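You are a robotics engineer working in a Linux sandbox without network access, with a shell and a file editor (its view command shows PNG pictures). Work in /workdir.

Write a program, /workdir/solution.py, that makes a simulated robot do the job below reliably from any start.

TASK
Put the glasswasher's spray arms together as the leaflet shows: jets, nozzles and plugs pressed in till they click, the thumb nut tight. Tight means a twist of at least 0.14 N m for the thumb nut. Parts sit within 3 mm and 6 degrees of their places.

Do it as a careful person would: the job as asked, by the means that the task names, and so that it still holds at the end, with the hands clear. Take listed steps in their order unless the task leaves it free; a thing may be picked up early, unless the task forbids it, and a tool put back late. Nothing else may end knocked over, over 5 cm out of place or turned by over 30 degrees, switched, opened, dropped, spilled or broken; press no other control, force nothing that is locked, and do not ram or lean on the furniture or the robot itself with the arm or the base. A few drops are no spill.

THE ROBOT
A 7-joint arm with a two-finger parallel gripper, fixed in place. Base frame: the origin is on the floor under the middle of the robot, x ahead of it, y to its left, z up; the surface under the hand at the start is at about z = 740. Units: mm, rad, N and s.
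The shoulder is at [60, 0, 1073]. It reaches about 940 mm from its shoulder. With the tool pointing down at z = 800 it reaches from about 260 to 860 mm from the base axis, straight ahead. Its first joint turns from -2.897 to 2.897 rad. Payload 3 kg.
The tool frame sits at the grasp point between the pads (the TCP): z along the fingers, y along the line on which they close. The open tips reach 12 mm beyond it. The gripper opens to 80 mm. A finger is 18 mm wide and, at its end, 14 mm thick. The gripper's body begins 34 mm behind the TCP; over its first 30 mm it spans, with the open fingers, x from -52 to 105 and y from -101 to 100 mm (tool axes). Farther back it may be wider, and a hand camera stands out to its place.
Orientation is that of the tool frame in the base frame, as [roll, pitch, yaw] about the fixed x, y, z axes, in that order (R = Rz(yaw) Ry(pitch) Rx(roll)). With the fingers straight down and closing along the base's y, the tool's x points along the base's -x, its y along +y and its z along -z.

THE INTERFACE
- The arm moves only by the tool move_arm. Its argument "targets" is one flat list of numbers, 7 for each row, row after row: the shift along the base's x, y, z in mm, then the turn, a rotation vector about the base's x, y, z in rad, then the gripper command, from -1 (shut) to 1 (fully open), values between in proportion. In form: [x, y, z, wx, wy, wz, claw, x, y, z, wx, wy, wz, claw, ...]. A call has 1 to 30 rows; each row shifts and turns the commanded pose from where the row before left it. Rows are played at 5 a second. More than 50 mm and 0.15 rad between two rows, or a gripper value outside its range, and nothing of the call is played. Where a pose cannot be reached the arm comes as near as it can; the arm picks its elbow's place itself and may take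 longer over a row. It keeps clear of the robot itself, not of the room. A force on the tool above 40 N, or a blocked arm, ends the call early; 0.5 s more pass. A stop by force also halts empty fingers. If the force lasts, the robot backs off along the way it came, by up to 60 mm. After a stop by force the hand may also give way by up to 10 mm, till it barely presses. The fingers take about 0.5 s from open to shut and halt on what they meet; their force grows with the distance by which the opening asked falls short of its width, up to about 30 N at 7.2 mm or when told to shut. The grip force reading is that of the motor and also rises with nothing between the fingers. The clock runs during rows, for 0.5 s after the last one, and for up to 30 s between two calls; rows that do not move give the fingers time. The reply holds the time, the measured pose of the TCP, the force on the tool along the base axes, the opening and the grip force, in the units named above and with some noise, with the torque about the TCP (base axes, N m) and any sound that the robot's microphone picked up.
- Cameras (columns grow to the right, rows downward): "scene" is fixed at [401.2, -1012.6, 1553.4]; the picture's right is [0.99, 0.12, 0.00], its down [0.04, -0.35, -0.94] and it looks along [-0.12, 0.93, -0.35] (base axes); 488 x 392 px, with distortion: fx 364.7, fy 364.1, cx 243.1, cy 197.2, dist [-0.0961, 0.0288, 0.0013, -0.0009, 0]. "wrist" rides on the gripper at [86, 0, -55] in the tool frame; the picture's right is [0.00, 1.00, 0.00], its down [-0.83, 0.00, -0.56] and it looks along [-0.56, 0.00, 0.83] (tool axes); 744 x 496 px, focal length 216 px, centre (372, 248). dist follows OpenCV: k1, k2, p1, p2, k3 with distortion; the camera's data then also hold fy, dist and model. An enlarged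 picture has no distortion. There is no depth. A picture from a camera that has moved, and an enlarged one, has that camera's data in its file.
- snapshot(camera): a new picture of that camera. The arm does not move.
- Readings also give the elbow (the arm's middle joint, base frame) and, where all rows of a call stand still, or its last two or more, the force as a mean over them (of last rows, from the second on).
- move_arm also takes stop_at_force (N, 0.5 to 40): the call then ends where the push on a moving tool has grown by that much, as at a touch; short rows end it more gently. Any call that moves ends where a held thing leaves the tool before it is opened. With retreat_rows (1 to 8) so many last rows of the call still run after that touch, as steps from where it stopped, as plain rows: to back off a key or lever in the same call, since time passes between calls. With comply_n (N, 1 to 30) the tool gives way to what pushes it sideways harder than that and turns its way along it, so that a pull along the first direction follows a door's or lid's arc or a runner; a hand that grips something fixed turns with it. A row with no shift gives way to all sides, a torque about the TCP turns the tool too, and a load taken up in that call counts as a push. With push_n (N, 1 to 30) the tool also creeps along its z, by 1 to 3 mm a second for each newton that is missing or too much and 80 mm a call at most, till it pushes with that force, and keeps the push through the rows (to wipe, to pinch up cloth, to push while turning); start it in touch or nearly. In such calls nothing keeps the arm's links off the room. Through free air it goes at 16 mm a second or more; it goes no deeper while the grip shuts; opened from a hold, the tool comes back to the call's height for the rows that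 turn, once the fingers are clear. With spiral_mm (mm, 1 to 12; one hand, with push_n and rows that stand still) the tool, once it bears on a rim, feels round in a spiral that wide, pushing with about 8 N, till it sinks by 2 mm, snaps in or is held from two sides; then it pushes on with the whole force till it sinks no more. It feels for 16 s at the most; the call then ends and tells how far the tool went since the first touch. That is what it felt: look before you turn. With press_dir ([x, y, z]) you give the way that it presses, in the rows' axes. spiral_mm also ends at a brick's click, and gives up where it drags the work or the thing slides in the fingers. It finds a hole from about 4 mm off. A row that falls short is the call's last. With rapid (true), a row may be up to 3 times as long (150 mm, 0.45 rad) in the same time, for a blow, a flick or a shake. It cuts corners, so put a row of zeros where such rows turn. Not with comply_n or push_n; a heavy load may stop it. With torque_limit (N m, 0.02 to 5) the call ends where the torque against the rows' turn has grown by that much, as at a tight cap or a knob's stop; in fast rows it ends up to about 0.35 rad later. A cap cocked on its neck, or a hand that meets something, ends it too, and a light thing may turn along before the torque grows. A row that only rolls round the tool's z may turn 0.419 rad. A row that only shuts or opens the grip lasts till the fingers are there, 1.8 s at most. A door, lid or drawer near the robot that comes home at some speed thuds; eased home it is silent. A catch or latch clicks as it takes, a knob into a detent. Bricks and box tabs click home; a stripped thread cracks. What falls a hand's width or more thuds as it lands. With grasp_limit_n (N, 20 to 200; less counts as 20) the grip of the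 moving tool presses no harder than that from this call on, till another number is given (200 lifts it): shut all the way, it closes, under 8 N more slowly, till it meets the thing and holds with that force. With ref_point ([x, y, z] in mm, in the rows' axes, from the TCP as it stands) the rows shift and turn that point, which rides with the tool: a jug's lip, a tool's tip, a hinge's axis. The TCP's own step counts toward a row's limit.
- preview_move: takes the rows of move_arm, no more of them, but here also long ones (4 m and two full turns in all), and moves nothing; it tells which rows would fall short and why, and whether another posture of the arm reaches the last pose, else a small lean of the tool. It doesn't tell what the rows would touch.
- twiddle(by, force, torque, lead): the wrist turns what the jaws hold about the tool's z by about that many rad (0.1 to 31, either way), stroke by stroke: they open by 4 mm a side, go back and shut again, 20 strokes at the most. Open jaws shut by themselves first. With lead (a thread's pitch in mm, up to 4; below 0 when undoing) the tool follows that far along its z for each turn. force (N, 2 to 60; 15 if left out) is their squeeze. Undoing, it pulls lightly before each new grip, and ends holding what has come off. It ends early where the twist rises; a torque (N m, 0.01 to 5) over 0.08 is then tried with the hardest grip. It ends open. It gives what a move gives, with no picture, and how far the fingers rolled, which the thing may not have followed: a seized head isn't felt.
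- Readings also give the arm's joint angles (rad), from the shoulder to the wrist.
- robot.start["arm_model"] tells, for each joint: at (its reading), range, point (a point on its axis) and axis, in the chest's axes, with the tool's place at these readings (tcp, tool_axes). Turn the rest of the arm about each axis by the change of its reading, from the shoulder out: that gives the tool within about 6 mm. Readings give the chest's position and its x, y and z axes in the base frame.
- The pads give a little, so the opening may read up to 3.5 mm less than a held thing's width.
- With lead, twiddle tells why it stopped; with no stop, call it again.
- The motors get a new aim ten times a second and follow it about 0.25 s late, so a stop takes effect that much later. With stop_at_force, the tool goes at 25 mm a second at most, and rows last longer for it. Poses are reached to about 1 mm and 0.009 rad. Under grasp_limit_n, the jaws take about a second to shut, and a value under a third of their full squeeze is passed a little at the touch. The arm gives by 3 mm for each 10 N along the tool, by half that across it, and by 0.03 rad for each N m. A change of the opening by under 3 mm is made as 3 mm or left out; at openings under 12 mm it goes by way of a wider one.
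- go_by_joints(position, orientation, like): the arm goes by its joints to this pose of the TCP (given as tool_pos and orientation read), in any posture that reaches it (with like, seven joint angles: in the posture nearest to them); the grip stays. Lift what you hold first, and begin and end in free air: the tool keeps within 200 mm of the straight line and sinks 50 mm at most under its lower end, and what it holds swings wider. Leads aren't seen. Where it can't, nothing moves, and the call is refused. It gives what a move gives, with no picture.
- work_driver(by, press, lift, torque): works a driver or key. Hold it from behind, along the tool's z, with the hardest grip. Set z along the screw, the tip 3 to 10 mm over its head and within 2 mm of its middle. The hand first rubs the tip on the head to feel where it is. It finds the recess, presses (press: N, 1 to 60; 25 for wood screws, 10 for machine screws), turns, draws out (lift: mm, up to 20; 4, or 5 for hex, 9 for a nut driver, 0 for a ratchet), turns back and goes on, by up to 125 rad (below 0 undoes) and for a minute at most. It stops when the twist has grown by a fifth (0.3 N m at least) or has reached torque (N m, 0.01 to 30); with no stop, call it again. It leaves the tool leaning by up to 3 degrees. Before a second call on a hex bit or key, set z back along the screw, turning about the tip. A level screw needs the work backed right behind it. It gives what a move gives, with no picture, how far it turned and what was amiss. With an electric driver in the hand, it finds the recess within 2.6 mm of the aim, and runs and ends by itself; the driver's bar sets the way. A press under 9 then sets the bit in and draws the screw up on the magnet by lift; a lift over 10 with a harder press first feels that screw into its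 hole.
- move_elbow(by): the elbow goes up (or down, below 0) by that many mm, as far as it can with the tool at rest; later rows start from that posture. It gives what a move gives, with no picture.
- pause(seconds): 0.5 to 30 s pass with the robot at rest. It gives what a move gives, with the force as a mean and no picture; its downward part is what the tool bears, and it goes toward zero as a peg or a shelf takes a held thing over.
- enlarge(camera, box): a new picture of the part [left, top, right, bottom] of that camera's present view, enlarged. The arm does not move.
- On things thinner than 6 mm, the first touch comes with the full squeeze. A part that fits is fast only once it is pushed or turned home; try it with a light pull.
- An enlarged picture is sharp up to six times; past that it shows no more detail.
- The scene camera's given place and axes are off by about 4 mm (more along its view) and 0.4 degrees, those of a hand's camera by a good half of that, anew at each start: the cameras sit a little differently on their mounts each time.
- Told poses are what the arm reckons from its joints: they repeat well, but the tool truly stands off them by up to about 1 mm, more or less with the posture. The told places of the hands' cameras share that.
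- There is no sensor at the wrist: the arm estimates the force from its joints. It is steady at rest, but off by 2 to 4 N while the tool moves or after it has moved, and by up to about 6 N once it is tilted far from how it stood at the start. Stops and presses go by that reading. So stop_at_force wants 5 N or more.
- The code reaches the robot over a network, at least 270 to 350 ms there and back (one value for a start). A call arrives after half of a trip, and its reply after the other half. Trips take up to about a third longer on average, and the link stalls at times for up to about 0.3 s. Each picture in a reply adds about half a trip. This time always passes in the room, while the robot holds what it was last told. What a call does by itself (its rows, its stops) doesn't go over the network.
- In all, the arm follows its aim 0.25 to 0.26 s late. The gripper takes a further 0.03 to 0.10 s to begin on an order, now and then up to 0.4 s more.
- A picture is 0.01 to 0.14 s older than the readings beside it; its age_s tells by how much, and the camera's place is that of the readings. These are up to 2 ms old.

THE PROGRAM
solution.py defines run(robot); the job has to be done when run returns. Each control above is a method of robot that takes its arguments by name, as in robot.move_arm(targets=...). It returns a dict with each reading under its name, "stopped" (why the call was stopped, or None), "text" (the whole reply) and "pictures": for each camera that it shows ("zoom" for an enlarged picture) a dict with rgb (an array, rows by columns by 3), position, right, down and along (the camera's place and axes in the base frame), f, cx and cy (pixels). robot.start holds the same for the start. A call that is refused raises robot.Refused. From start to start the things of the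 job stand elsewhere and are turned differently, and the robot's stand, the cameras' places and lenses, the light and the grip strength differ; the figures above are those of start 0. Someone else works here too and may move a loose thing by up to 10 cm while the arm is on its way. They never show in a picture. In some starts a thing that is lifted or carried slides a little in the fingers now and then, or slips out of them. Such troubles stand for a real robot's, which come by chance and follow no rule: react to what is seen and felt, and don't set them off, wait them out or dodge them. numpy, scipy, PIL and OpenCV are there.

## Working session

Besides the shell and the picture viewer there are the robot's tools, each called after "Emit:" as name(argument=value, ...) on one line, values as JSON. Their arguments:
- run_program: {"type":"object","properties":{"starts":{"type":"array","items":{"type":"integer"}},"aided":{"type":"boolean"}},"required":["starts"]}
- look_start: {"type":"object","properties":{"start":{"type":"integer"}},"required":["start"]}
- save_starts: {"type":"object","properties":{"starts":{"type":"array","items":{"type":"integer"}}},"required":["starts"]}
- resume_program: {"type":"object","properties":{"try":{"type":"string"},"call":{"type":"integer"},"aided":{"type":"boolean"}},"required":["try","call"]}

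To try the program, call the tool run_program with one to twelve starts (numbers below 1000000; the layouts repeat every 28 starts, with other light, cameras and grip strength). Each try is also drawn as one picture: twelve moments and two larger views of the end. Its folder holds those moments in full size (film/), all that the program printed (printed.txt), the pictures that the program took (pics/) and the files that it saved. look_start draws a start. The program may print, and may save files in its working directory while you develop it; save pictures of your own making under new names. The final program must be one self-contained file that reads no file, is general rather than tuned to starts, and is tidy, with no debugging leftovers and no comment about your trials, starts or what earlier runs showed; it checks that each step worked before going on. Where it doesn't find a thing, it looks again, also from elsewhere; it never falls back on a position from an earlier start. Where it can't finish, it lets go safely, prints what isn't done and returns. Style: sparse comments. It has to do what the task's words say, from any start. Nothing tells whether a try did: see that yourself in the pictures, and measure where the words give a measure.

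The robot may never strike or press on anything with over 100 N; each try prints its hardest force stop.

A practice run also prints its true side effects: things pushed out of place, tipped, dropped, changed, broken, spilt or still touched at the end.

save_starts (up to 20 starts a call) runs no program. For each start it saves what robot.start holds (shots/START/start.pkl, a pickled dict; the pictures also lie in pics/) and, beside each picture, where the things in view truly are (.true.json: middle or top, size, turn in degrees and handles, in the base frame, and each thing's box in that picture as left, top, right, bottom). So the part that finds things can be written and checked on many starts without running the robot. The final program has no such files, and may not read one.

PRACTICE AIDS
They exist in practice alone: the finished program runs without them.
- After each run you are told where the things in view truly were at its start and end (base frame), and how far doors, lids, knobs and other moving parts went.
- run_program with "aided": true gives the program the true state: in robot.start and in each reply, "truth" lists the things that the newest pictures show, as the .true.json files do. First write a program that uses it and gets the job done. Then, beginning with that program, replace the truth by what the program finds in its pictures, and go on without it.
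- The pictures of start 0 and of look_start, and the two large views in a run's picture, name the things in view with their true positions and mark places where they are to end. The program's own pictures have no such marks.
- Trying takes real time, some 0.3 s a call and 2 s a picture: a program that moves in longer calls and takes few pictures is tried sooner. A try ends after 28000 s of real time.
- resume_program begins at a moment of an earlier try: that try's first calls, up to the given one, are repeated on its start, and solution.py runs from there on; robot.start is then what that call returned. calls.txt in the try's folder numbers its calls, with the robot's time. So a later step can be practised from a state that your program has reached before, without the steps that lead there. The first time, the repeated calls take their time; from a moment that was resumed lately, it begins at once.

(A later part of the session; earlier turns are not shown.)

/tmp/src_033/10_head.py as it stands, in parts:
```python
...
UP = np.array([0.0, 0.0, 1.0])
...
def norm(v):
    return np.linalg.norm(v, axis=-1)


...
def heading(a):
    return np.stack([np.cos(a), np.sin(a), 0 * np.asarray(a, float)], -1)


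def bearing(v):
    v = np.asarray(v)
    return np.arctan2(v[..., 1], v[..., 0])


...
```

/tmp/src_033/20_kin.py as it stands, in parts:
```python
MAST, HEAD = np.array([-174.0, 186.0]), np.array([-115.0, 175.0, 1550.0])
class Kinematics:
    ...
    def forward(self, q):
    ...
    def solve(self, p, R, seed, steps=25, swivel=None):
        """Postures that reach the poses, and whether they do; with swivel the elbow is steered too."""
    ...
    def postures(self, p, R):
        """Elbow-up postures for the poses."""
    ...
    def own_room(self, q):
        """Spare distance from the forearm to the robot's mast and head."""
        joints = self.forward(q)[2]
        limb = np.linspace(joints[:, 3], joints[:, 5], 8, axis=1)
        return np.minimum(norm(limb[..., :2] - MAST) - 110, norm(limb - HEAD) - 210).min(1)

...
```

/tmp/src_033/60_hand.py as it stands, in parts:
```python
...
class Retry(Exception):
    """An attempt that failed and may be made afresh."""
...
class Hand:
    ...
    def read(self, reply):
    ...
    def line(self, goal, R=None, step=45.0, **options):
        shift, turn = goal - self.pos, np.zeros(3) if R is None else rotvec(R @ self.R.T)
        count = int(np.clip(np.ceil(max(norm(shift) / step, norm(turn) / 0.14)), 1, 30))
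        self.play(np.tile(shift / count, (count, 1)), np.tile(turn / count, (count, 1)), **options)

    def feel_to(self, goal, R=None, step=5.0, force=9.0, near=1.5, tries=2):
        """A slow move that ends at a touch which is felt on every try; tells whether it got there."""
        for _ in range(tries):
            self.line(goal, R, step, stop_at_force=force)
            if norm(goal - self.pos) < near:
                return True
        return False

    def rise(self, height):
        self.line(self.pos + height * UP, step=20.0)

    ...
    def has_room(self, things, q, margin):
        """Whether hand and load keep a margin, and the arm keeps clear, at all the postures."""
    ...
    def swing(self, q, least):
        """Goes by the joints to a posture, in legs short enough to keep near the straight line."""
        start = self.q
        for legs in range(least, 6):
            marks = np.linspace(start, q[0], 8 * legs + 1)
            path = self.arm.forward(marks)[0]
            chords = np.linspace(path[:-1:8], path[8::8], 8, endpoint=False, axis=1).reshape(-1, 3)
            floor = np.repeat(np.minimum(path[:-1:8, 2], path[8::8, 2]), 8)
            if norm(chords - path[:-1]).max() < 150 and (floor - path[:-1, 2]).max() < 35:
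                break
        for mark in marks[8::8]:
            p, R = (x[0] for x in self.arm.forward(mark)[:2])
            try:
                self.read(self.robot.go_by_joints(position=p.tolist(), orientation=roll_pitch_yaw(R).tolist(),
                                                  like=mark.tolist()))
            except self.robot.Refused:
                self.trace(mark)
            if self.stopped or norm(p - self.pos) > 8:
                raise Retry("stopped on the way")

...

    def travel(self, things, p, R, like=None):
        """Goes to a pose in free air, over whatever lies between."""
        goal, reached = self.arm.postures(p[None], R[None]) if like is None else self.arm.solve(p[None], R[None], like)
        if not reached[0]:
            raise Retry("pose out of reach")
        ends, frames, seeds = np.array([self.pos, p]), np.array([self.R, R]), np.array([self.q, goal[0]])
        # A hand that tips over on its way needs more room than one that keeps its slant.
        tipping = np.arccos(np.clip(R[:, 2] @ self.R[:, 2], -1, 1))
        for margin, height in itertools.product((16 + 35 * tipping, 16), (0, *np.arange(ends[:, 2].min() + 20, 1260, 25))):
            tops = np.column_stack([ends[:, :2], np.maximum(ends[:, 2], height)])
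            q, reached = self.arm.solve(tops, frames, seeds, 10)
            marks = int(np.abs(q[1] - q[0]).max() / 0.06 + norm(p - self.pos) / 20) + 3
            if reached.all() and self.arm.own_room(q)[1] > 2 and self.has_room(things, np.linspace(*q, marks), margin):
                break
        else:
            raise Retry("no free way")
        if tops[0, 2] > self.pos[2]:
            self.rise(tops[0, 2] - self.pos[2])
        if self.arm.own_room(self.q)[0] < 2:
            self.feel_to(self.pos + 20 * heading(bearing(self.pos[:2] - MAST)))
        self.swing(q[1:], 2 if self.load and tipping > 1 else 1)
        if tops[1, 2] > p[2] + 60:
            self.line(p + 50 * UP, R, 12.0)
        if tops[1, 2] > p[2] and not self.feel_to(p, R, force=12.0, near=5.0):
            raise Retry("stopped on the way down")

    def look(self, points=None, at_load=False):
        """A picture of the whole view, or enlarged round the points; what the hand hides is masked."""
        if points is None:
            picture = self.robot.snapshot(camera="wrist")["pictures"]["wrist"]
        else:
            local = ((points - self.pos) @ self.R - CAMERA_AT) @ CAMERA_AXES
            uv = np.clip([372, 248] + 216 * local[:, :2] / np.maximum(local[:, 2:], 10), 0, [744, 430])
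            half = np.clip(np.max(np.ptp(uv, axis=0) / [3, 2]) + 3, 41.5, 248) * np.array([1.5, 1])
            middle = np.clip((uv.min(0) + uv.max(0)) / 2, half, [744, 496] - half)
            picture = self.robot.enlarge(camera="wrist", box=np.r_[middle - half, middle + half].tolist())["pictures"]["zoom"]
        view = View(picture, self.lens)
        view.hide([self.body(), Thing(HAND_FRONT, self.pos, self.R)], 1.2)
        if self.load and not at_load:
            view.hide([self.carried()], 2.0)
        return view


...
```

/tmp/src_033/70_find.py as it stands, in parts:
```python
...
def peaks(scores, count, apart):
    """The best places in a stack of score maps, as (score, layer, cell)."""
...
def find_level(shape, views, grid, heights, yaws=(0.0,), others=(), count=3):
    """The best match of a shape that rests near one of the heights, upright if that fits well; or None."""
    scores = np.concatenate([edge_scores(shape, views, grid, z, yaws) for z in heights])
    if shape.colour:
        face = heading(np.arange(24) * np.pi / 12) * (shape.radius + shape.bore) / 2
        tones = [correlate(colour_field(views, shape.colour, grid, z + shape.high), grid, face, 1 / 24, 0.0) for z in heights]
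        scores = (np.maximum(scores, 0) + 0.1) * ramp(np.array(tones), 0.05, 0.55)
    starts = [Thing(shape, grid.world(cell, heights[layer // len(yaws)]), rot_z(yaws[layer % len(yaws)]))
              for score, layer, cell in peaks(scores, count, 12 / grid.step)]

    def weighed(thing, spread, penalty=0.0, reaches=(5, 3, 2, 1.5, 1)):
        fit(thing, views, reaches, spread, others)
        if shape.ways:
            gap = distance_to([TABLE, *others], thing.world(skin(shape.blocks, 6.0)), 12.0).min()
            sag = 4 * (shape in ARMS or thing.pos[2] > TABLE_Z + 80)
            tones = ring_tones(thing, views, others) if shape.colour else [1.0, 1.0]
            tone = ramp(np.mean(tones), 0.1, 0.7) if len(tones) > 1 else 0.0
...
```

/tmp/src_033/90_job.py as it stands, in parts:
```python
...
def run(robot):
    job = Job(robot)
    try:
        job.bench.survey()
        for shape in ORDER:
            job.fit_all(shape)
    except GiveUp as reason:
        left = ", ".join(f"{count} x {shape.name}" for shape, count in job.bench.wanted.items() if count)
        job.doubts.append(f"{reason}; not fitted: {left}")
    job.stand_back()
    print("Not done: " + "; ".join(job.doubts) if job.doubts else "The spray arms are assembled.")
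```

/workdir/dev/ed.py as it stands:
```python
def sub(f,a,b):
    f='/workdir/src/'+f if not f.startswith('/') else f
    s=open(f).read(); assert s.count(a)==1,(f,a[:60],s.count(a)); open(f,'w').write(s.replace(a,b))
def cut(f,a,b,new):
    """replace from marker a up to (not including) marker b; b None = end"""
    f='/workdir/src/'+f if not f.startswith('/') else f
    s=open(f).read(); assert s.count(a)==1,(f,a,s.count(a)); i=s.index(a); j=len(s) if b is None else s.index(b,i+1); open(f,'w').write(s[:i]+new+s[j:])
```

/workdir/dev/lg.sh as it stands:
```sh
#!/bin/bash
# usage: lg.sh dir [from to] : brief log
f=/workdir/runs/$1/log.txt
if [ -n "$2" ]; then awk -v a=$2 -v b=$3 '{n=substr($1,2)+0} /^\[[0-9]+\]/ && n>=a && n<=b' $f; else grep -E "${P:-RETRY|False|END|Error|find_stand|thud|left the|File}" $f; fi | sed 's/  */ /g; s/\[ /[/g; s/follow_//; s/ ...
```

```bash
cd /workdir; grep -c "no free way" runs/0{26,27,28,30,32,33}_*/log.txt | grep -v ":0" | tr '\n' ' '; grep -h "RETRY in [a-z_]*: no free way" runs/0{26,27,28,30,32,33}_*/log.txt | cut -c1-90 | head -20; cat > /tmp/e3.py <<'E'
exec(open('/workdir/dev/ed.py').read())
cut('60_hand.py','    def travel(self, things, p, R, like=None):','    def look(self','''    def route(self, things, p, R, goal):
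        """Postures from above the hand to above a pose with a free way between them, if need be over an arch."""
        ends, frames, seeds = np.array([self.pos, p]), np.array([self.R, R]), np.array([self.q, goal])
        heights = (0, *np.arange(ends[:, 2].min() + 20, 1260, 25))
        # A hand that tips over on its way needs more room than one that keeps its slant.
        for margin, arch, height in itertools.product((16 + 35 * self.tipping(R), 16), (0, 90), heights):
            tops = np.column_stack([ends[:, :2], np.maximum(ends[:, 2], height)])
            q, reached = self.arm.solve(tops, frames, seeds, 10)
            marks = int(np.abs(q[1] - q[0]).max() / 0.06 + norm(p - self.pos) / 20) + 3
            if arch:
                middle, frame = self.arm.forward(q.mean(0))[:2]
                q = np.insert(q, 1, self.arm.solve(middle + arch * UP, frame, q.mean(0), 10)[0], 0)
            if (reached.all() and self.arm.own_room(q[1:]).min() > 2
                    and self.has_room(things, np.linspace(q[:-1], q[1:], marks).reshape(-1, 7), margin)):
                return q[1:], tops[:, 2]
        raise Retry("no free way")

    def tipping(self, R):
        return np.arccos(np.clip(R[:, 2] @ self.R[:, 2], -1, 1))

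    def travel(self, things, p, R, like=None):
        """Goes to a pose in free air, over whatever lies between."""
        goal, reached = self.arm.postures(p[None], R[None]) if like is None else self.arm.solve(p[None], R[None], like)
        if not reached[0]:
            raise Retry("pose out of reach")
        postures, (first, last) = self.route(things, p, R, goal[0])
        if first > self.pos[2]:
            self.rise(first - self.pos[2])
        if self.arm.own_room(self.q)[0] < 2:
            self.feel_to(self.pos + 20 * heading(bearing(self.pos[:2] - MAST)))
        for posture in postures:
            self.swing(posture, 2 if self.load and self.tipping(R) > len(postures) else 1)
        if last > p[2] + 60:
            self.line(p + 50 * UP, R, 12.0)
        if last > p[2] and not self.feel_to(p, R, force=12.0, near=5.0):
            raise Retry("stopped on the way down")

''')
sub('60_hand.py','np.linspace(start, q[0], 8 * legs + 1)','np.linspace(start, q, 8 * legs + 1)')
sub('70_find.py','              for score, layer, cell in peaks(scores, count, 12 / grid.step)]','              for _, layer, cell in peaks(scores, count, 12 / grid.step)]')
E
python3 /tmp/e3.py; grep -n "swing(" src/*.py; cat >> /tmp/t7.py <<'E'
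    t=time.time(); r=H.route(things,P,R,goal[0]); print('ROUTE',r,A.forward(r[0])[0],time.time()-t)
E
OMP_NUM_THREADS=1 python3 /tmp/t7.py | grep -A3 ROUTE
```

```text
runs/026_start60/log.txt:3 runs/033_start88/log.txt:2 runs/033_start90/log.txt:2 [148] RETRY in bring: no free way | [483.8 293.8 829. ] w19.6 None
[148] RETRY in bring: no free way | [483.8 293.8 829. ] w19.6 None
[371] RETRY in take: no free way | [418.8 391.8 843.3] w30.4 None
[121] RETRY in bring: no free way | [483.6 295.8 828.8] w19.6 None
[121] RETRY in bring: no free way | [483.6 295.8 828.8] w19.6 None
[310] RETRY in bring: no free way | [185.5 489.  822.3] w22.2 None
[310] RETRY in bring: no free way | [185.5 489.  822.3] w22.2 None
src/60_hand.py:88:    def swing(self, q, least):
src/60_hand.py:149:            self.swing(posture, 2 if self.load and self.tipping(R) > len(postures) else 1)
ROUTE (array([[ 2.31,  0.24, -0.56,  2.22, -0.68,  1.1 ,  0.31],
       [ 1.73,  0.55,  0.36,  1.85, -0.92,  1.65, -0.52]]), array([918.11, 918.11])) [[ 75.3  500.2  940.8 ]
 [-42.94 520.38 918.11]] 0.32871556282043457
033_start88 115 3.0916433570721304 [-106.    0.   68.] [ 1.09  0.58 -0.41  2.26  0.38  0.41  1.8 ] [ 1.45  1.16 -0.01  1.19 -0.74  2.09 -0.51]
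--
ROUTE (array([[ 1.45,  0.38, -0.4 ,  1.75, -0.42,  1.66,  0.66],
       [ 1.47,  0.88, -0.01,  1.34, -0.78,  2.18, -0.61]]), array([950.1, 950.1])) [[ 392.82  409.44 1026.18]
 [ 274.33  497.69  950.1 ]] 0.3979806900024414
```

```bash
cd /workdir; python3 - <<'E'
exec(open('/workdir/dev/ed.py').read())
sub('60_hand.py','self.tipping(R) > len(postures) else 1','self.tipping(R) > 1 else 1')
sub('90_job.py','    except GiveUp as reason:','    except (GiveUp, Retry, robot.Refused) as reason:')
E
python3 dev/lint.py; dev/build.sh; rm -rf /tmp/src_034; cp -r src /tmp/src_034
```

```text
unused local edge_scores {'score'}
unused global _
2270 lines; longest 134 over 125: 16 comments 6
```

Emit:
run_program(starts=[116,100,101,102,103,104,106,107,108,109,110,111])

```text
start 116: the program ran to its end; ended at 1616 s after 751 calls; force stops 0; side effects: none; picture: runs/034_start116/film.png
truly, at the start (base frame, mm): spray arm hub middle [386.0, 486.0, 806.0], turned 180.0 degrees; wash arm middle [83.0, 672.0, 772.0], turned -133.0 degrees; rinse arm middle [48.0, 719.0, 753.0], turned 46.0 degrees; bearing bush middle [535.0, 238.0, 750.0], turned 120.0 degrees; arm spacer middle [561.0, 10.0, 750.0], turned 31.0 degrees; thrust washer middle [585.0, 330.0, 749.0], turned -45.0 degrees; wash jet middle [386.0, 262.0, 751.0], turned 46.0 degrees; wash jet middle [442.0, 138.0, 761.0], turned -45.0 degrees; wash jet middle [680.0, 382.0, 752.0], turned 77.0 degrees; wash jet middle [433.0, 100.0, 760.0], turned 179.0 degrees; wash jet middle [485.0, 288.0, 755.0], turned 7.0 degrees; wash jet middle [674.0, 188.0, 754.0], turned 37.0 degrees; end plug middle [586.0, 361.0, 759.0], turned -173.0 degrees; end plug middle [709.0, 222.0, 756.0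], turned -28.0 degrees; rinse nozzle middle [475.0, 171.0, 762.0], turned 167.0 degrees; rinse nozzle middle [513.0, 67.0, 762.0], turned -45.0 degrees
truly, at the end (base frame, mm): spray arm hub middle [386.0, 486.0, 806.0], turned 180.0 degrees; wash arm middle [385.0, 485.0, 816.0], turned -5.0 degrees; rinse arm middle [386.0, 486.0, 837.0], turned 85.0 degrees; bearing bush middle [386.0, 486.0, 782.0], turned 129.0 degrees; arm spacer middle [385.0, 485.0, 818.0], turned 86.0 degrees; thrust washer middle [386.0, 486.0, 851.0], turned -20.0 degrees; wash jet middle [458.0, 479.0, 812.0], turned -26.0 degrees; wash jet middle [425.0, 482.0, 812.0], turned -44.0 degrees; wash jet middle [491.0, 476.0, 812.0], turned 67.0 degrees; wash jet middle [313.0, 492.0, 812.0], turned -178.0 degrees; wash jet middle [280.0, 495.0, 812.0], turned -14.0 degrees; wash jet middle [346.0, 489.0, 812.0], turned 114.0 degrees; end plug middle [247.0, 498.0, 811.0], turned -74.0 degrees; end plug middle [524.0, 473.0, 811.0], turned -14.0 degrees; rinse nozzle middle [397.0, 610.0, 850.0], turned -175.0 degrees; rinse nozzle middle [375.0, 361.0, 850.0], turned 1.0 degrees
The spray arms are assembled.

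start 100: the program ran to its end; ended at 1654 s after 758 calls; force stops 0; side effects: none; picture: runs/034_start100/film.png
truly, at the start (base frame, mm): spray arm hub middle [6.0, 658.0, 806.0], turned 23.0 degrees; wash arm middle [-218.0, 647.0, 772.0], turned 97.0 degrees; rinse arm middle [-317.0, 636.0, 753.0], turned 97.0 degrees; bearing bush middle [207.0, 652.0, 750.0], turned 125.0 degrees; arm spacer middle [314.0, 662.0, 754.0], turned -21.0 degrees; thrust washer middle [204.0, 774.0, 749.0], turned -32.0 degrees; wash jet middle [283.0, 743.0, 756.0], turned 129.0 degrees; wash jet middle [367.0, 477.0, 759.0], turned 57.0 degrees; wash jet middle [178.0, 535.0, 756.0], turned 56.0 degrees; wash jet middle [265.0, 555.0, 761.0], turned 0.0 degrees; wash jet middle [402.0, 576.0, 756.0], turned -57.0 degrees; wash jet middle [406.0, 720.0, 756.0], turned -18.0 degrees; end plug middle [167.0, 714.0, 763.0], turned 56.0 degrees; end plug middle [146.0, 811.0, 752.0], turned -135.0 degrees; rinse nozzle middle [252.0, 477.0, 755.0], turned 92.0 degrees; rinse nozzle middle [365.0, 510.0, 762.0], turned 0.0 degrees
truly, at the end (base frame, mm): spray arm hub middle [6.0, 658.0, 806.0], turned 23.0 degrees; wash arm middle [6.0, 659.0, 816.0], turned 82.0 degrees; rinse arm middle [5.0, 659.0, 837.0], turned 172.0 degrees; bearing bush middle [6.0, 658.0, 782.0], turned -117.0 degrees; arm spacer middle [6.0, 659.0, 818.0], turned -131.0 degrees; thrust washer middle [6.0, 658.0, 851.0], turned -21.0 degrees; wash jet middle [0.0, 619.0, 812.0], turned -175.0 degrees; wash jet middle [15.0, 731.0, 812.0], turned 85.0 degrees; wash jet middle [-9.0, 554.0, 812.0], turned -41.0 degrees; wash jet middle [20.0, 764.0, 812.0], turned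 35.0 degrees; wash jet middle [-4.0, 586.0, 812.0], turned 51.0 degrees; wash jet middle [11.0, 698.0, 812.0], turned -91.0 degrees; end plug middle [-13.0, 521.0, 811.0], turned 79.0 degrees; end plug middle [24.0, 796.0, 811.0], turned -161.0 degrees; rinse nozzle middle [-118.0, 676.0, 850.0], turned -89.0 degrees; rinse nozzle middle [70.0, 650.0, 850.0], turned 38.0 degrees
The spray arms are assembled.

start 101: the program ran to its end; ended at 1854 s after 833 calls; force stops 0; side effects: none; picture: runs/034_start101/film.png
truly, at the start (base frame, mm): spray arm hub middle [60.0, 544.0, 806.0], turned 117.0 degrees; wash arm middle [-173.0, 547.0, 772.0], turned 100.0 degrees; rinse arm middle [-230.0, 552.0, 753.0], turned 98.0 degrees; bearing bush middle [383.0, 700.0, 750.0], turned 66.0 degrees; arm spacer middle [527.0, 660.0, 754.0], turned -79.0 degrees; thrust washer middle [313.0, 347.0, 745.0], turned -78.0 degrees; wash jet middle [388.0, 627.0, 756.0], turned 51.0 degrees; wash jet middle [399.0, 427.0, 761.0], turned -2.0 degrees; wash jet middle [440.0, 708.0, 756.0], turned -123.0 degrees; wash jet middle [401.0, 472.0, 761.0], turned -2.0 degrees; wash jet middle [575.0, 437.0, 752.0], turned 69.0 degrees; wash jet middle [365.0, 355.0, 752.0], turned 18.0 degrees; end plug middle [474.0, 662.0, 756.0], turned -108.0 degrees; end plug middle [313.0, 474.0, 756.0], turned -34.0 degrees; rinse nozzle middle [449.0, 426.0, 762.0], turned -2.0 degrees; rinse nozzle middle [516.0, 395.0, 752.0], turned 86.0 degrees
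truly, at the end (base frame, mm): spray arm hub middle [60.0, 544.0, 806.0], turned 117.0 degrees; wash arm middle [59.0, 544.0, 816.0], turned 103.0 degrees; rinse arm middle [59.0, 544.0, 837.0], turned -167.0 degrees; bearing bush middle [60.0, 544.0, 782.0], turned -116.0 degrees; arm spacer middle [59.0, 544.0, 818.0], turned 176.0 degrees; thrust washer middle [60.0, 543.0, 851.0], turned -42.0 degrees; wash jet middle [43.0, 615.0, 812.0], turned 72.0 degrees; wash jet middle [36.0, 647.0, 812.0], turned 30.0 degrees; wash jet middle [50.0, 583.0, 812.0], turned 61.0 degrees; wash jet middle [83.0, 441.0, 812.0], turned 17.0 degrees; wash jet middle [75.0, 473.0, 812.0], turned 136.0 degrees; wash jet middle [68.0, 505.0, 812.0], turned -142.0 degrees; end plug middle [29.0, 680.0, 811.0], turned -65.0 degrees; end plug middle [90.0, 409.0, 811.0], turned 44.0 degrees; rinse nozzle middle [181.0, 572.0, 850.0], turned 28.0 degrees; rinse nozzle middle [123.0, 558.0, 850.0], turned 19.0 degrees
The spray arms are assembled.

start 102: the program ran to its end; ended at 1500 s after 729 calls; force stops 0; side effects: none; picture: runs/034_start102/film.png
truly, at the start (base frame, mm): spray arm hub middle [364.0, 443.0, 806.0], turned 173.0 degrees; wash arm middle [223.0, 667.0, 772.0], turned 44.0 degrees; rinse arm middle [131.0, 776.0, 753.0], turned -140.0 degrees; bearing bush middle [655.0, 305.0, 750.0], turned 131.0 degrees; arm spacer middle [689.0, 246.0, 754.0], turned -115.0 degrees; thrust washer middle [715.0, 374.0, 749.0], turned 104.0 degrees; wash jet middle [473.0, 309.0, 752.0], turned -59.0 degrees; wash jet middle [605.0, 66.0, 756.0], turned 17.0 degrees; wash jet middle [717.0, 42.0, 750.0], turned -149.0 degrees; wash jet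 middle [531.0, 142.0, 756.0], turned 120.0 degrees; wash jet middle [653.0, 390.0, 756.0], turned 156.0 degrees; wash jet middle [854.0, 353.0, 752.0], turned 55.0 degrees; end plug middle [819.0, 209.0, 752.0], turned -12.0 degrees; end plug middle [743.0, 209.0, 756.0], turned 57.0 degrees; rinse nozzle middle [583.0, 138.0, 762.0], turned -45.0 degrees; rinse nozzle middle [619.0, 103.0, 762.0], turned -45.0 degrees
truly, at the end (base frame, mm): spray arm hub middle [364.0, 443.0, 806.0], turned 173.0 degrees; wash arm middle [364.0, 444.0, 816.0], turned 16.0 degrees; rinse arm middle [364.0, 444.0, 837.0], turned 105.0 degrees; bearing bush middle [364.0, 443.0, 782.0], turned 58.0 degrees; arm spacer middle [364.0, 445.0, 818.0], turned -159.0 degrees; thrust washer middle [364.0, 443.0, 851.0], turned 131.0 degrees; wash jet middle [262.0, 415.0, 812.0], turned 49.0 degrees; wash jet middle [325.0, 433.0, 812.0], turned 107.0 degrees; wash jet middle [294.0, 424.0, 812.0], turned 158.0 degrees; wash jet middle [466.0, 473.0, 812.0], turned 124.0 degrees; wash jet middle [402.0, 455.0, 812.0], turned -152.0 degrees; wash jet middle [434.0, 464.0, 812.0], turned -101.0 degrees; end plug middle [498.0, 482.0, 811.0], turned 88.0 degrees; end plug middle [230.0, 406.0, 811.0], turned 1.0 degrees; rinse nozzle middle [397.0, 323.0, 850.0], turned -14.0 degrees; rinse nozzle middle [331.0, 564.0, 850.0], turned 8.0 degrees
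The spray arms are assembled.

start 103: the program ran to its end; ended at 1654 s after 792 calls; force stops 0; side effects: none; picture: runs/034_start103/film.png
truly, at the start (base frame, mm): spray arm hub middle [36.0, 640.0, 806.0], turned -140.0 degrees; wash arm middle [-179.0, 593.0, 772.0], turned 94.0 degrees; rinse arm middle [-298.0, 603.0, 753.0], turned 89.0 degrees; bearing bush middle [342.0, 627.0, 750.0], turned 3.0 degrees; arm spacer middle [442.0, 631.0, 754.0], turned 2.0 degrees; thrust washer middle [245.0, 726.0, 745.0], turned -31.0 degrees; wash jet middle [293.0, 538.0, 759.0], turned -157.0 degrees; wash jet middle [521.0, 526.0, 756.0], turned 140.0 degrees; wash jet middle [512.0, 608.0, 756.0], turned -72.0 degrees; wash jet middle [382.0, 508.0, 761.0], turned 2.0 degrees; wash jet middle [334.0, 598.0, 757.0], turned 76.0 degrees; wash jet middle [336.0, 683.0, 756.0], turned 72.0 degrees; end plug middle [283.0, 488.0, 763.0], turned 114.0 degrees; end plug middle [480.0, 557.0, 761.0], turned 2.0 degrees; rinse nozzle middle [432.0, 431.0, 755.0], turned 32.0 degrees; rinse nozzle middle [499.0, 439.0, 752.0], turned 92.0 degrees
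truly, at the end (base frame, mm): spray arm hub middle [36.0, 640.0, 806.0], turned -140.0 degrees; wash arm middle [36.0, 639.0, 816.0], turned -33.0 degrees; rinse arm middle [36.0, 640.0, 837.0], turned 57.0 degrees; bearing bush middle [36.0, 640.0, 782.0], turned 38.0 degrees; arm spacer middle [36.0, 639.0, 818.0], turned 30.0 degrees; thrust washer middle [36.0, 640.0, 851.0], turned 32.0 degrees; wash jet middle [97.0, 599.0, 812.0], turned -79.0 degrees; wash jet middle [-53.0, 697.0, 812.0], turned -109.0 degrees; wash jet middle [2.0, 661.0, 812.0], turned -100.0 degrees; wash jet middle [125.0, 581.0, 812.0], turned 53.0 degrees; wash jet middle [-25.0, 679.0, 812.0], turned 29.0 degrees; wash jet middle [69.0, 618.0, 812.0], turned -23.0 degrees; end plug middle [-81.0, 715.0, 811.0], turned -171.0 degrees; end plug middle [152.0, 563.0, 811.0], turned 38.0 degrees; rinse nozzle middle [-33.0, 535.0, 850.0], turned -20.0 degrees; rinse nozzle middle [0.0, 585.0, 850.0], turned -96.0 degrees
The spray arms are assembled.

start 104: the program ran to its end; ended at 2249 s after 1045 calls; force stops 0; side effects: arms rinse jet on the floor; picture: runs/034_start104/film.png
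truly, at the start (base frame, mm): spray arm hub middle [29.0, 662.0, 806.0], turned -156.0 degrees; wash arm middle [-259.0, 587.0, 772.0], turned 89.0 degrees; rinse arm middle [-359.0, 588.0, 753.0], turned 89.0 degrees; bearing bush middle [319.0, 598.0, 750.0], turned 3.0 degrees; arm spacer middle [351.0, 700.0, 754.0], turned 156.0 degrees; thrust washer middle [195.0, 655.0, 745.0], turned 67.0 degrees; wash jet middle [253.0, 694.0, 756.0], turned -10.0 degrees; wash jet middle [454.0, 443.0, 756.0], turned 158.0 degrees; wash jet middle [226.0, 501.0, 756.0], turned -53.0 degrees; wash jet middle [315.0, 505.0, 761.0], turned 0.0 degrees; wash jet middle [195.0, 428.0, 752.0], turned -159.0 degrees; wash jet middle [436.0, 606.0, 756.0], turned 60.0 degrees; end plug middle [273.0, 744.0, 756.0], turned 161.0 degrees; end plug middle [479.0, 525.0, 752.0], turned -86.0 degrees; rinse nozzle middle [365.0, 428.0, 752.0], turned 115.0 degrees; rinse nozzle middle [415.0, 460.0, 762.0], turned 0.0 degrees
truly, at the end (base frame, mm): spray arm hub middle [29.0, 662.0, 806.0], turned -156.0 degrees; wash arm middle [29.0, 662.0, 816.0], turned 43.0 degrees; rinse arm middle [29.0, 662.0, 837.0], turned 132.0 degrees; thrust washer middle [195.0, 655.0, 745.0], turned 67.0 degrees; wash jet middle [107.0, 734.0, 812.0], turned 26.0 degrees; wash jet middle [0.0, 635.0, 812.0], turned 128.0 degrees; wash jet middle [-49.0, 590.0, 812.0], turned -115.0 degrees; wash jet middle [-24.0, 612.0, 812.0], turned 92.0 degrees; end plug middle [131.0, 756.0, 811.0], turned 165.0 degrees; end plug middle [-73.0, 568.0, 811.0], turned -8.0 degrees; rinse nozzle middle [-55.0, 755.0, 850.0], turned 54.0 degrees; rinse nozzle middle [73.0, 614.0, 850.0], turned 31.0 degrees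; rinse nozzle middle [-14.0, 710.0, 850.0], turned -67.0 degrees; thumb nut middle [445.0, 721.0, 754.0], turned 10.0 degrees; spray arm leaflet middle [94.0, 894.0, 873.0], turned 4.0 degrees; jet tray middle [339.0, 587.0, 749.0], turned -1.0 degrees
Not done: no rinse nozzle was found; not fitted: 1 x thrust washer, 1 x thumb nut, 1 x rinse nozzle

start 106: the program ran to its end; ended at 1724 s after 818 calls; force stops 0; side effects: none; picture: runs/034_start106/film.png
truly, at the start (base frame, mm): spray arm hub middle [99.0, 603.0, 806.0], turned 138.0 degrees; wash arm middle [-157.0, 658.0, 772.0], turned 90.0 degrees; rinse arm middle [-257.0, 657.0, 753.0], turned 90.0 degrees; bearing bush middle [347.0, 666.0, 750.0], turned -18.0 degrees; arm spacer middle [430.0, 675.0, 754.0], turned 0.0 degrees; thrust washer middle [371.0, 733.0, 749.0], turned -34.0 degrees; wash jet middle [303.0, 477.0, 760.0], turned 154.0 degrees; wash jet middle [365.0, 510.0, 761.0], turned 0.0 degrees; wash jet middle [532.0, 552.0, 752.0], turned 39.0 degrees; wash jet middle [365.0, 555.0, 761.0], turned 0.0 degrees; wash jet middle [250.0, 664.0, 752.0], turned 6.0 degrees; wash jet middle [553.0, 635.0, 752.0], turned -71.0 degrees; end plug middle [496.0, 479.0, 756.0], turned 87.0 degrees; end plug middle [398.0, 747.0, 756.0], turned 169.0 degrees; rinse nozzle middle [390.0, 479.0, 752.0], turned 90.0 degrees; rinse nozzle middle [465.0, 510.0, 762.0], turned 0.0 degrees
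truly, at the end (base frame, mm): spray arm hub middle [99.0, 604.0, 806.0], turned 138.0 degrees; wash arm middle [99.0, 604.0, 816.0], turned 126.0 degrees; rinse arm middle [99.0, 604.0, 837.0], turned 36.0 degrees; bearing bush middle [98.0, 603.0, 782.0], turned -113.0 degrees; arm spacer middle [100.0, 604.0, 818.0], turned -91.0 degrees; thrust washer middle [99.0, 604.0, 851.0], turned -136.0 degrees; wash jet middle [142.0, 545.0, 812.0], turned 158.0 degrees; wash jet middle [122.0, 572.0, 812.0], turned -112.0 degrees; wash jet middle [57.0, 664.0, 812.0], turned 131.0 degrees; wash jet middle [161.0, 518.0, 812.0], turned 30.0 degrees; wash jet middle [38.0, 690.0, 812.0], turned -97.0 degrees; wash jet middle [76.0, 637.0, 812.0], turned 158.0 degrees; end plug middle [18.0, 717.0, 811.0], turned -69.0 degrees; end plug middle [180.0, 491.0, 811.0], turned -53.0 degrees; rinse nozzle middle [46.0, 566.0, 850.0], turned -172.0 degrees; rinse nozzle middle [-3.0, 532.0, 850.0], turned 52.0 degrees
The spray arms are assembled.

start 107: the program ran to its end; ended at 1482 s after 713 calls; force stops 0; side effects: none; picture: runs/034_start107/film.png
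truly, at the start (base frame, mm): spray arm hub middle [431.0, 533.0, 806.0], turned 132.0 degrees; wash arm middle [203.0, 641.0, 772.0], turned 56.0 degrees; rinse arm middle [114.0, 730.0, 753.0], turned 47.0 degrees; bearing bush middle [548.0, 308.0, 750.0], turned -37.0 degrees; arm spacer middle [617.0, 326.0, 754.0], turned 135.0 degrees; thrust washer middle [676.0, 351.0, 749.0], turned -19.0 degrees; wash jet middle [462.0, 380.0, 750.0], turned 1.0 degrees; wash jet middle [530.0, 72.0, 756.0], turned -62.0 degrees; wash jet middle [588.0, 391.0, 756.0], turned -110.0 degrees; wash jet middle [452.0, 148.0, 756.0], turned 121.0 degrees; wash jet middle [438.0, 263.0, 756.0], turned 147.0 degrees; wash jet middle [655.0, 410.0, 763.0], turned -59.0 degrees; end plug middle [650.0, 109.0, 752.0], turned -137.0 degrees; end plug middle [748.0, 262.0, 756.0], turned -115.0 degrees; rinse nozzle middle [513.0, 138.0, 762.0], turned -45.0 degrees; rinse nozzle middle [587.0, 94.0, 752.0], turned 139.0 degrees
truly, at the end (base frame, mm): spray arm hub middle [432.0, 533.0, 806.0], turned 132.0 degrees; wash arm middle [432.0, 532.0, 816.0], turned -7.0 degrees; rinse arm middle [432.0, 532.0, 837.0], turned 83.0 degrees; bearing bush middle [432.0, 533.0, 782.0], turned -13.0 degrees; arm spacer middle [432.0, 532.0, 818.0], turned 19.0 degrees; thrust washer middle [432.0, 533.0, 851.0], turned 9.0 degrees; wash jet middle [537.0, 520.0, 812.0], turned 146.0 degrees; wash jet middle [472.0, 528.0, 812.0], turned -81.0 degrees; wash jet middle [504.0, 524.0, 812.0], turned -162.0 degrees; wash jet middle [392.0, 537.0, 812.0], turned -75.0 degrees; wash jet middle [327.0, 545.0, 812.0], turned -160.0 degrees; wash jet middle [359.0, 541.0, 812.0], turned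 -55.0 degrees; end plug middle [294.0, 548.0, 811.0], turned -72.0 degrees; end plug middle [570.0, 516.0, 811.0], turned -107.0 degrees; rinse nozzle middle [447.0, 657.0, 850.0], turned -2.0 degrees; rinse nozzle middle [425.0, 468.0, 850.0], turned -163.0 degrees
The spray arms are assembled.

start 108: the program ran to its end; ended at 1368 s after 644 calls; force stops 0; side effects: none; picture: runs/034_start108/film.png
truly, at the start (base frame, mm): spray arm hub middle [377.0, 462.0, 806.0], turned -55.0 degrees; wash arm middle [181.0, 653.0, 772.0], turned 47.0 degrees; rinse arm middle [108.0, 721.0, 753.0], turned 47.0 degrees; bearing bush middle [599.0, 315.0, 750.0], turned -140.0 degrees; arm spacer middle [637.0, 220.0, 754.0], turned -95.0 degrees; thrust washer middle [673.0, 355.0, 749.0], turned 10.0 degrees; wash jet middle [550.0, 412.0, 752.0], turned -72.0 degrees; wash jet middle [477.0, 173.0, 761.0], turned -45.0 degrees; wash jet middle [542.0, 356.0, 756.0], turned -158.0 degrees; wash jet middle [509.0, 205.0, 761.0], turned -45.0 degrees; wash jet middle [695.0, 161.0, 752.0], turned -87.0 degrees; wash jet middle [596.0, 496.0, 751.0], turned -8.0 degrees; end plug middle [740.0, 249.0, 756.0], turned 68.0 degrees; end plug middle [646.0, 131.0, 763.0], turned 116.0 degrees; rinse nozzle middle [595.0, 100.0, 752.0], turned -65.0 degrees; rinse nozzle middle [548.0, 103.0, 762.0], turned -45.0 degrees
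truly, at the end (base frame, mm): spray arm hub middle [377.0, 462.0, 806.0], turned -55.0 degrees; wash arm middle [377.0, 462.0, 816.0], turned 72.0 degrees; rinse arm middle [377.0, 462.0, 837.0], turned -18.0 degrees; arm spacer middle [377.0, 462.0, 818.0], turned -69.0 degrees; thrust washer middle [377.0, 461.0, 851.0], turned 35.0 degrees; wash jet middle [354.0, 393.0, 812.0], turned 22.0 degrees; wash jet middle [409.0, 563.0, 812.0], turned -20.0 degrees; wash jet middle [399.0, 532.0, 812.0], turned -147.0 degrees; wash jet middle [344.0, 361.0, 812.0], turned -22.0 degrees; wash jet middle [389.0, 500.0, 812.0], turned -4.0 degrees; wash jet middle [364.0, 424.0, 812.0], turned 99.0 degrees; end plug middle [334.0, 330.0, 811.0], turned 93.0 degrees; end plug middle [419.0, 594.0, 811.0], turned 165.0 degrees; rinse nozzle middle [439.0, 442.0, 850.0], turned -92.0 degrees; rinse nozzle middle [496.0, 423.0, 850.0], turned -10.0 degrees; rinse nozzle middle [258.0, 500.0, 850.0], turned 2.0 degrees
The spray arms are assembled.

start 109: the program ran to its end; ended at 2707 s after 1225 calls; force stops 0; side effects: none; picture: runs/034_start109/film.png
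truly, at the start (base frame, mm): spray arm hub middle [17.0, 650.0, 806.0], turned -54.0 degrees; wash arm middle [-310.0, 580.0, 772.0], turned -80.0 degrees; rinse arm middle [-379.0, 579.0, 753.0], turned 98.0 degrees; bearing bush middle [211.0, 641.0, 750.0], turned 0.0 degrees; arm spacer middle [364.0, 659.0, 754.0], turned 172.0 degrees; thrust washer middle [172.0, 721.0, 749.0], turned -99.0 degrees; wash jet middle [267.0, 657.0, 756.0], turned 167.0 degrees; wash jet middle [247.0, 477.0, 761.0], turned 0.0 degrees; wash jet middle [430.0, 586.0, 752.0], turned -27.0 degrees; wash jet middle [271.0, 444.0, 759.0], turned 143.0 degrees; wash jet middle [364.0, 712.0, 756.0], turned -45.0 degrees; wash jet middle [386.0, 761.0, 756.0], turned 166.0 degrees; end plug middle [430.0, 676.0, 752.0], turned 112.0 degrees; end plug middle [223.0, 709.0, 756.0], turned -146.0 degrees; rinse nozzle middle [327.0, 448.0, 752.0], turned 89.0 degrees; rinse nozzle middle [367.0, 446.0, 752.0], turned -84.0 degrees
truly, at the end (base frame, mm): spray arm hub middle [17.0, 650.0, 806.0], turned -54.0 degrees; wash arm middle [17.0, 650.0, 816.0], turned 103.0 degrees; rinse arm middle [17.0, 650.0, 837.0], turned 15.0 degrees; bearing bush middle [17.0, 650.0, 782.0], turned -125.0 degrees; arm spacer middle [16.0, 650.0, 818.0], turned 150.0 degrees; thrust washer middle [172.0, 721.0, 749.0], turned -99.0 degrees; wash jet middle [41.0, 547.0, 812.0], turned 8.0 degrees; wash jet middle [33.0, 579.0, 812.0], turned 130.0 degrees; wash jet middle [26.0, 611.0, 812.0], turned -138.0 degrees; end plug middle [48.0, 515.0, 811.0], turned -62.0 degrees; rinse nozzle middle [138.0, 682.0, 850.0], turned -174.0 degrees; rinse nozzle middle [80.0, 667.0, 850.0], turned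 -76.0 degrees; thumb nut middle [311.0, 714.0, 754.0], turned 0.0 degrees; jet tray middle [271.0, 602.0, 749.0], turned 0.0 degrees
Not done: no rinse nozzle was found; not fitted: 1 x thrust washer, 1 x thumb nut, 1 x rinse nozzle

start 110: the program ran to its end; ended at 1810 s after 835 calls; force stops 0; side effects: none; picture: runs/034_start110/film.png
truly, at the start (base frame, mm): spray arm hub middle [32.0, 580.0, 806.0], turned -57.0 degrees; wash arm middle [-216.0, 602.0, 772.0], turned 92.0 degrees; rinse arm middle [-319.0, 573.0, 753.0], turned -99.0 degrees; bearing bush middle [322.0, 720.0, 750.0], turned -48.0 degrees; arm spacer middle [469.0, 675.0, 754.0], turned 78.0 degrees; thrust washer middle [534.0, 690.0, 745.0], turned 165.0 degrees; wash jet middle [219.0, 748.0, 752.0], turned -134.0 degrees; wash jet middle [365.0, 460.0, 761.0], turned 0.0 degrees; wash jet middle [447.0, 590.0, 756.0], turned -78.0 degrees; wash jet middle [365.0, 505.0, 761.0], turned 0.0 degrees; wash jet middle [215.0, 567.0, 752.0], turned -14.0 degrees; wash jet middle [246.0, 634.0, 752.0], turned -4.0 degrees; end plug middle [420.0, 801.0, 752.0], turned -62.0 degrees; end plug middle [391.0, 630.0, 756.0], turned -42.0 degrees; rinse nozzle middle [415.0, 460.0, 762.0], turned 0.0 degrees; rinse nozzle middle [500.0, 523.0, 757.0], turned 78.0 degrees
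truly, at the end (base frame, mm): spray arm hub middle [32.0, 580.0, 806.0], turned -57.0 degrees; wash arm middle [31.0, 580.0, 816.0], turned 121.0 degrees; rinse arm middle [31.0, 580.0, 837.0], turned -149.0 degrees; arm spacer middle [31.0, 580.0, 818.0], turned -148.0 degrees; thrust washer middle [32.0, 580.0, 851.0], turned 70.0 degrees; wash jet middle [52.0, 546.0, 812.0], turned 31.0 degrees; wash jet middle [-24.0, 670.0, 812.0], turned 38.0 degrees; wash jet middle [69.0, 517.0, 812.0], turned -56.0 degrees; wash jet middle [86.0, 489.0, 812.0], turned 24.0 degrees; wash jet middle [-7.0, 642.0, 812.0], turned -37.0 degrees; wash jet middle [11.0, 614.0, 812.0], turned 71.0 degrees; end plug middle [103.0, 461.0, 811.0], turned -91.0 degrees; end plug middle [-41.0, 699.0, 811.0], turned -4.0 degrees; rinse nozzle middle [138.0, 645.0, 850.0], turned 36.0 degrees; rinse nozzle middle [87.0, 614.0, 850.0], turned -124.0 degrees; rinse nozzle middle [-24.0, 546.0, 850.0], turned 131.0 degrees
The spray arms are assembled.

start 111: the program ran to its end; ended at 1679 s after 778 calls; force stops 0; side effects: none; picture: runs/034_start111/film.png
truly, at the start (base frame, mm): spray arm hub middle [337.0, 486.0, 806.0], turned -120.0 degrees; wash arm middle [163.0, 607.0, 772.0], turned 38.0 degrees; rinse arm middle [102.0, 686.0, 753.0], turned 38.0 degrees; bearing bush middle [580.0, 280.0, 750.0], turned -15.0 degrees; arm spacer middle [663.0, 164.0, 754.0], turned 41.0 degrees; thrust washer middle [649.0, 296.0, 749.0], turned -49.0 degrees; wash jet middle [459.0, 296.0, 751.0], turned -97.0 degrees; wash jet middle [518.0, 37.0, 760.0], turned 149.0 degrees; wash jet middle [706.0, 147.0, 754.0], turned -144.0 degrees; wash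 jet middle [528.0, 144.0, 761.0], turned -49.0 degrees; wash jet middle [436.0, 180.0, 759.0], turned 151.0 degrees; wash jet middle [511.0, 300.0, 752.0], turned 106.0 degrees; end plug middle [707.0, 18.0, 752.0], turned -153.0 degrees; end plug middle [799.0, 184.0, 763.0], turned 44.0 degrees; rinse nozzle middle [462.0, 97.0, 757.0], turned -8.0 degrees; rinse nozzle middle [566.0, -1.0, 752.0], turned -90.0 degrees
truly, at the end (base frame, mm): spray arm hub middle [338.0, 486.0, 806.0], turned -120.0 degrees; wash arm middle [337.0, 486.0, 816.0], turned -23.0 degrees; rinse arm middle [337.0, 486.0, 837.0], turned 67.0 degrees; bearing bush middle [337.0, 486.0, 782.0], turned -144.0 degrees; arm spacer middle [337.0, 486.0, 818.0], turned 28.0 degrees; thrust washer middle [337.0, 486.0, 851.0], turned -14.0 degrees; wash jet middle [404.0, 458.0, 812.0], turned 82.0 degrees; wash jet middle [374.0, 471.0, 812.0], turned -130.0 degrees; wash jet middle [239.0, 527.0, 812.0], turned -157.0 degrees; wash jet middle [435.0, 445.0, 812.0], turned -49.0 degrees; wash jet middle [270.0, 515.0, 812.0], turned -151.0 degrees; wash jet middle [300.0, 502.0, 812.0], turned -117.0 degrees; end plug middle [209.0, 540.0, 811.0], turned 160.0 degrees; end plug middle [465.0, 432.0, 811.0], turned 58.0 degrees; rinse nozzle middle [288.0, 371.0, 850.0], turned 145.0 degrees; rinse nozzle middle [362.0, 546.0, 850.0], turned 169.0 degrees
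The spray arms are assembled.
```

```bash
cd /workdir; for s in 104 109; do echo "== $s"; P="REFUSED|RETRY|press_home: False|lower_in: False|thud|Error|find_stand|turn_arms|drag|next_plan.*nozzle" W=230 dev/lg.sh 034_start$s; done
```

```text
== 104
[34] trace: REFUSED it found no way there; nothing moved | from [1.31, 0.97, -0.01, 0.91, -0.42, 1.92, -0.59] to [1.43, 0.89, 0.01, 1.08, 0.54, 1.75, 0.75] room [222. 213. 203. 194. 184.] got [1.33, 0.89, 0.18, 1.09, 0.43, 1.71, 0
[220] lower_in: False (0, 0) height 5.6 F[-1.3 -0.1 0.8] 
[386] next_plan: clock 694.5 nozzle [311.6 432.4 759.1] t89 s0.97 cost 1.43 w17 tilts -13/76 held [-13. 0. 11.] lift 1.0 seat [-0. -65.] at [75. 618. 845.] 
[399] RETRY in take: the part is not where it was | [364.9 548.2 909. ] w22.6 None
[399] next_plan: clock 724.3 nozzle [358.6 428.7 752.8] t90 s0.94 cost 1.60 w28 tilts 17/17 held [-4. 5. 10.] lift 0.8 seat None at [113. 450. 748.] (12s)
[413] read: [114.9 446.1 780.9] F[0.6 0.7 0.4] w0.0 [heard: thud] 
[413] RETRY in set_down: the part slipped out | [114.9 446.1 780.9] w0.0 None
[508] trace: REFUSED it found no way there; nothing moved | from [1.63, 0.83, 0.06, 0.94, -0.01, 1.52, -2.91] to [2.02, -0.52, 0.0, 2.91, 0.0, 0.4, -0.0] room [125. 67. 21. 36. 24.] got [2.36, -0.55, -0.43, 2.9, -0.48, 0.44, 0.33]
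[515] next_plan: clock 1039.0 nozzle [304.8 434.9 753.6] t90 s0.96 cost 1.22 w28 tilts 17/17 held [-4. -5. 8.] lift 0.8 seat None at [112. 450. 748.] (7s)
[546] next_plan: clock 1108.6 nozzle [109.5 450.5 748.8] t90 s0.94 cost 1.49 w17 tilts -14/76 held [-13. 0. 11.] lift 1.0 seat [0. 65.] at [-18. 710. 845.] 
[586] next_plan: clock 1184.1 nozzle [364. 509. 757.3] t0 s0.95 cost 0.05 w17 tilts 0/0 held [0. 0. 16.] lift 1.0 seat [-0. -65.] at [76. 618. 843.] 
[622] next_plan: clock 1238.8 nozzle [413.5 462.2 757.3] t0 s0.96 cost 0.05 w17 tilts 0/0 held [0. 0. 16.] lift 1.0 seat [0. 125.] at [-60. 753. 844.] 
[759] turn_arms: 0.80 {} yaw 0.75 
[759] RETRY in next_plan: the nozzle cannot be got at | [68.6 659.1 935.3] w0.0 None
[853] turn_arms: 0.80 {} yaw 0.75 
[853] RETRY in next_plan: the nozzle cannot be got at | [69.1 659.1 935.2] w0.0 None
[947] turn_arms: 0.80 {} yaw 0.75 
[947] RETRY in next_plan: the nozzle cannot be got at | [68.9 659. 935. ] w0.0 None
== 109
[59] read: [-211.5 629.3 982. ] F[3.2 1. 0. ] w0.0 the held thing left the tool; the commanded pose is now the measured o [heard: thud] 
[59] RETRY in bring: stopped on the way | [-211.5 629.3 982. ] w0.0 the held thing left the tool; the commanded pose is now the measured one
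[109] RETRY in take: the part is not where it was | [314.8 562.7 908.8] w27.4 None
[411] next_plan: clock 790.4 nozzle [382.3 512.5 752. ] t90 s0.94 cost 1.33 w27 tilts 17/17 held [-3. 5. 10.] lift 0.8 seat None at [48. 455. 748.] (11s)
[442] next_plan: clock 863.5 nozzle [47.8 455.3 747.8] t89 s0.92 cost 1.48 w17 tilts -13/76 held [-13. 0. 11.] lift 1.0 seat [0. 65.] at [-16. 594. 844.] 
[491] next_plan: clock 952.0 nozzle [362.4 445.8 752.3] t88 s0.96 cost 2.40 w28 tilts 0/0 held [-4. 5. 12.] lift 0.8 seat None at [48. 455. 748.] (12s)
[518] next_plan: clock 1017.1 nozzle [48.5 455.6 747.6] t90 s0.93 cost 1.48 w17 tilts -14/76 held [-10. 0. 11.] lift 3.0 seat [-0. -65.] at [50. 707. 845.] 
[560] next_plan: clock 1094.8 nozzle [331.7 448.3 752.9] t89 s0.91 cost 1.23 w27 tilts 17/17 held [-5. -5. 9.] lift 0.8 seat None at [48. 455. 748.] (6s)
[587] next_plan: clock 1154.6 nozzle [44. 463.5 748.1] t89 s0.93 cost 1.71 w17 tilts 1/90 held [-10. 0. 8.] lift 1.0 seat [0. 125.] at [-53. 546. 843.] 
[644] next_plan: clock 1257.7 nozzle [296.6 521.9 757.3] t0 s0.96 cost 0.05 w17 tilts 0/0 held [0. 0. 16.] lift 1.0 seat [-0. -125.] at [85. 755. 844.] 
[654] RETRY in bring: stopped on the way | [240.9 625.6 858.2] w0.0 the held thing left the tool; the commanded pose is now the measured one
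[883] turn_arms: 0.80 {} yaw -2.91 
[883] RETRY in next_plan: the nozzle cannot be got at | [17. 650.9 898.7] w54.5 None
[1001] turn_arms: 0.80 {} yaw -2.11 
[1001] RETRY in next_plan: the nozzle cannot be got at | [17. 650.1 897.5] w54.5 None
[1117] turn_arms: 0.80 {} yaw -1.32 
[1117] RETRY in next_plan: the nozzle cannot be got at | [17.4 650.3 897.8] w54.5 None
```

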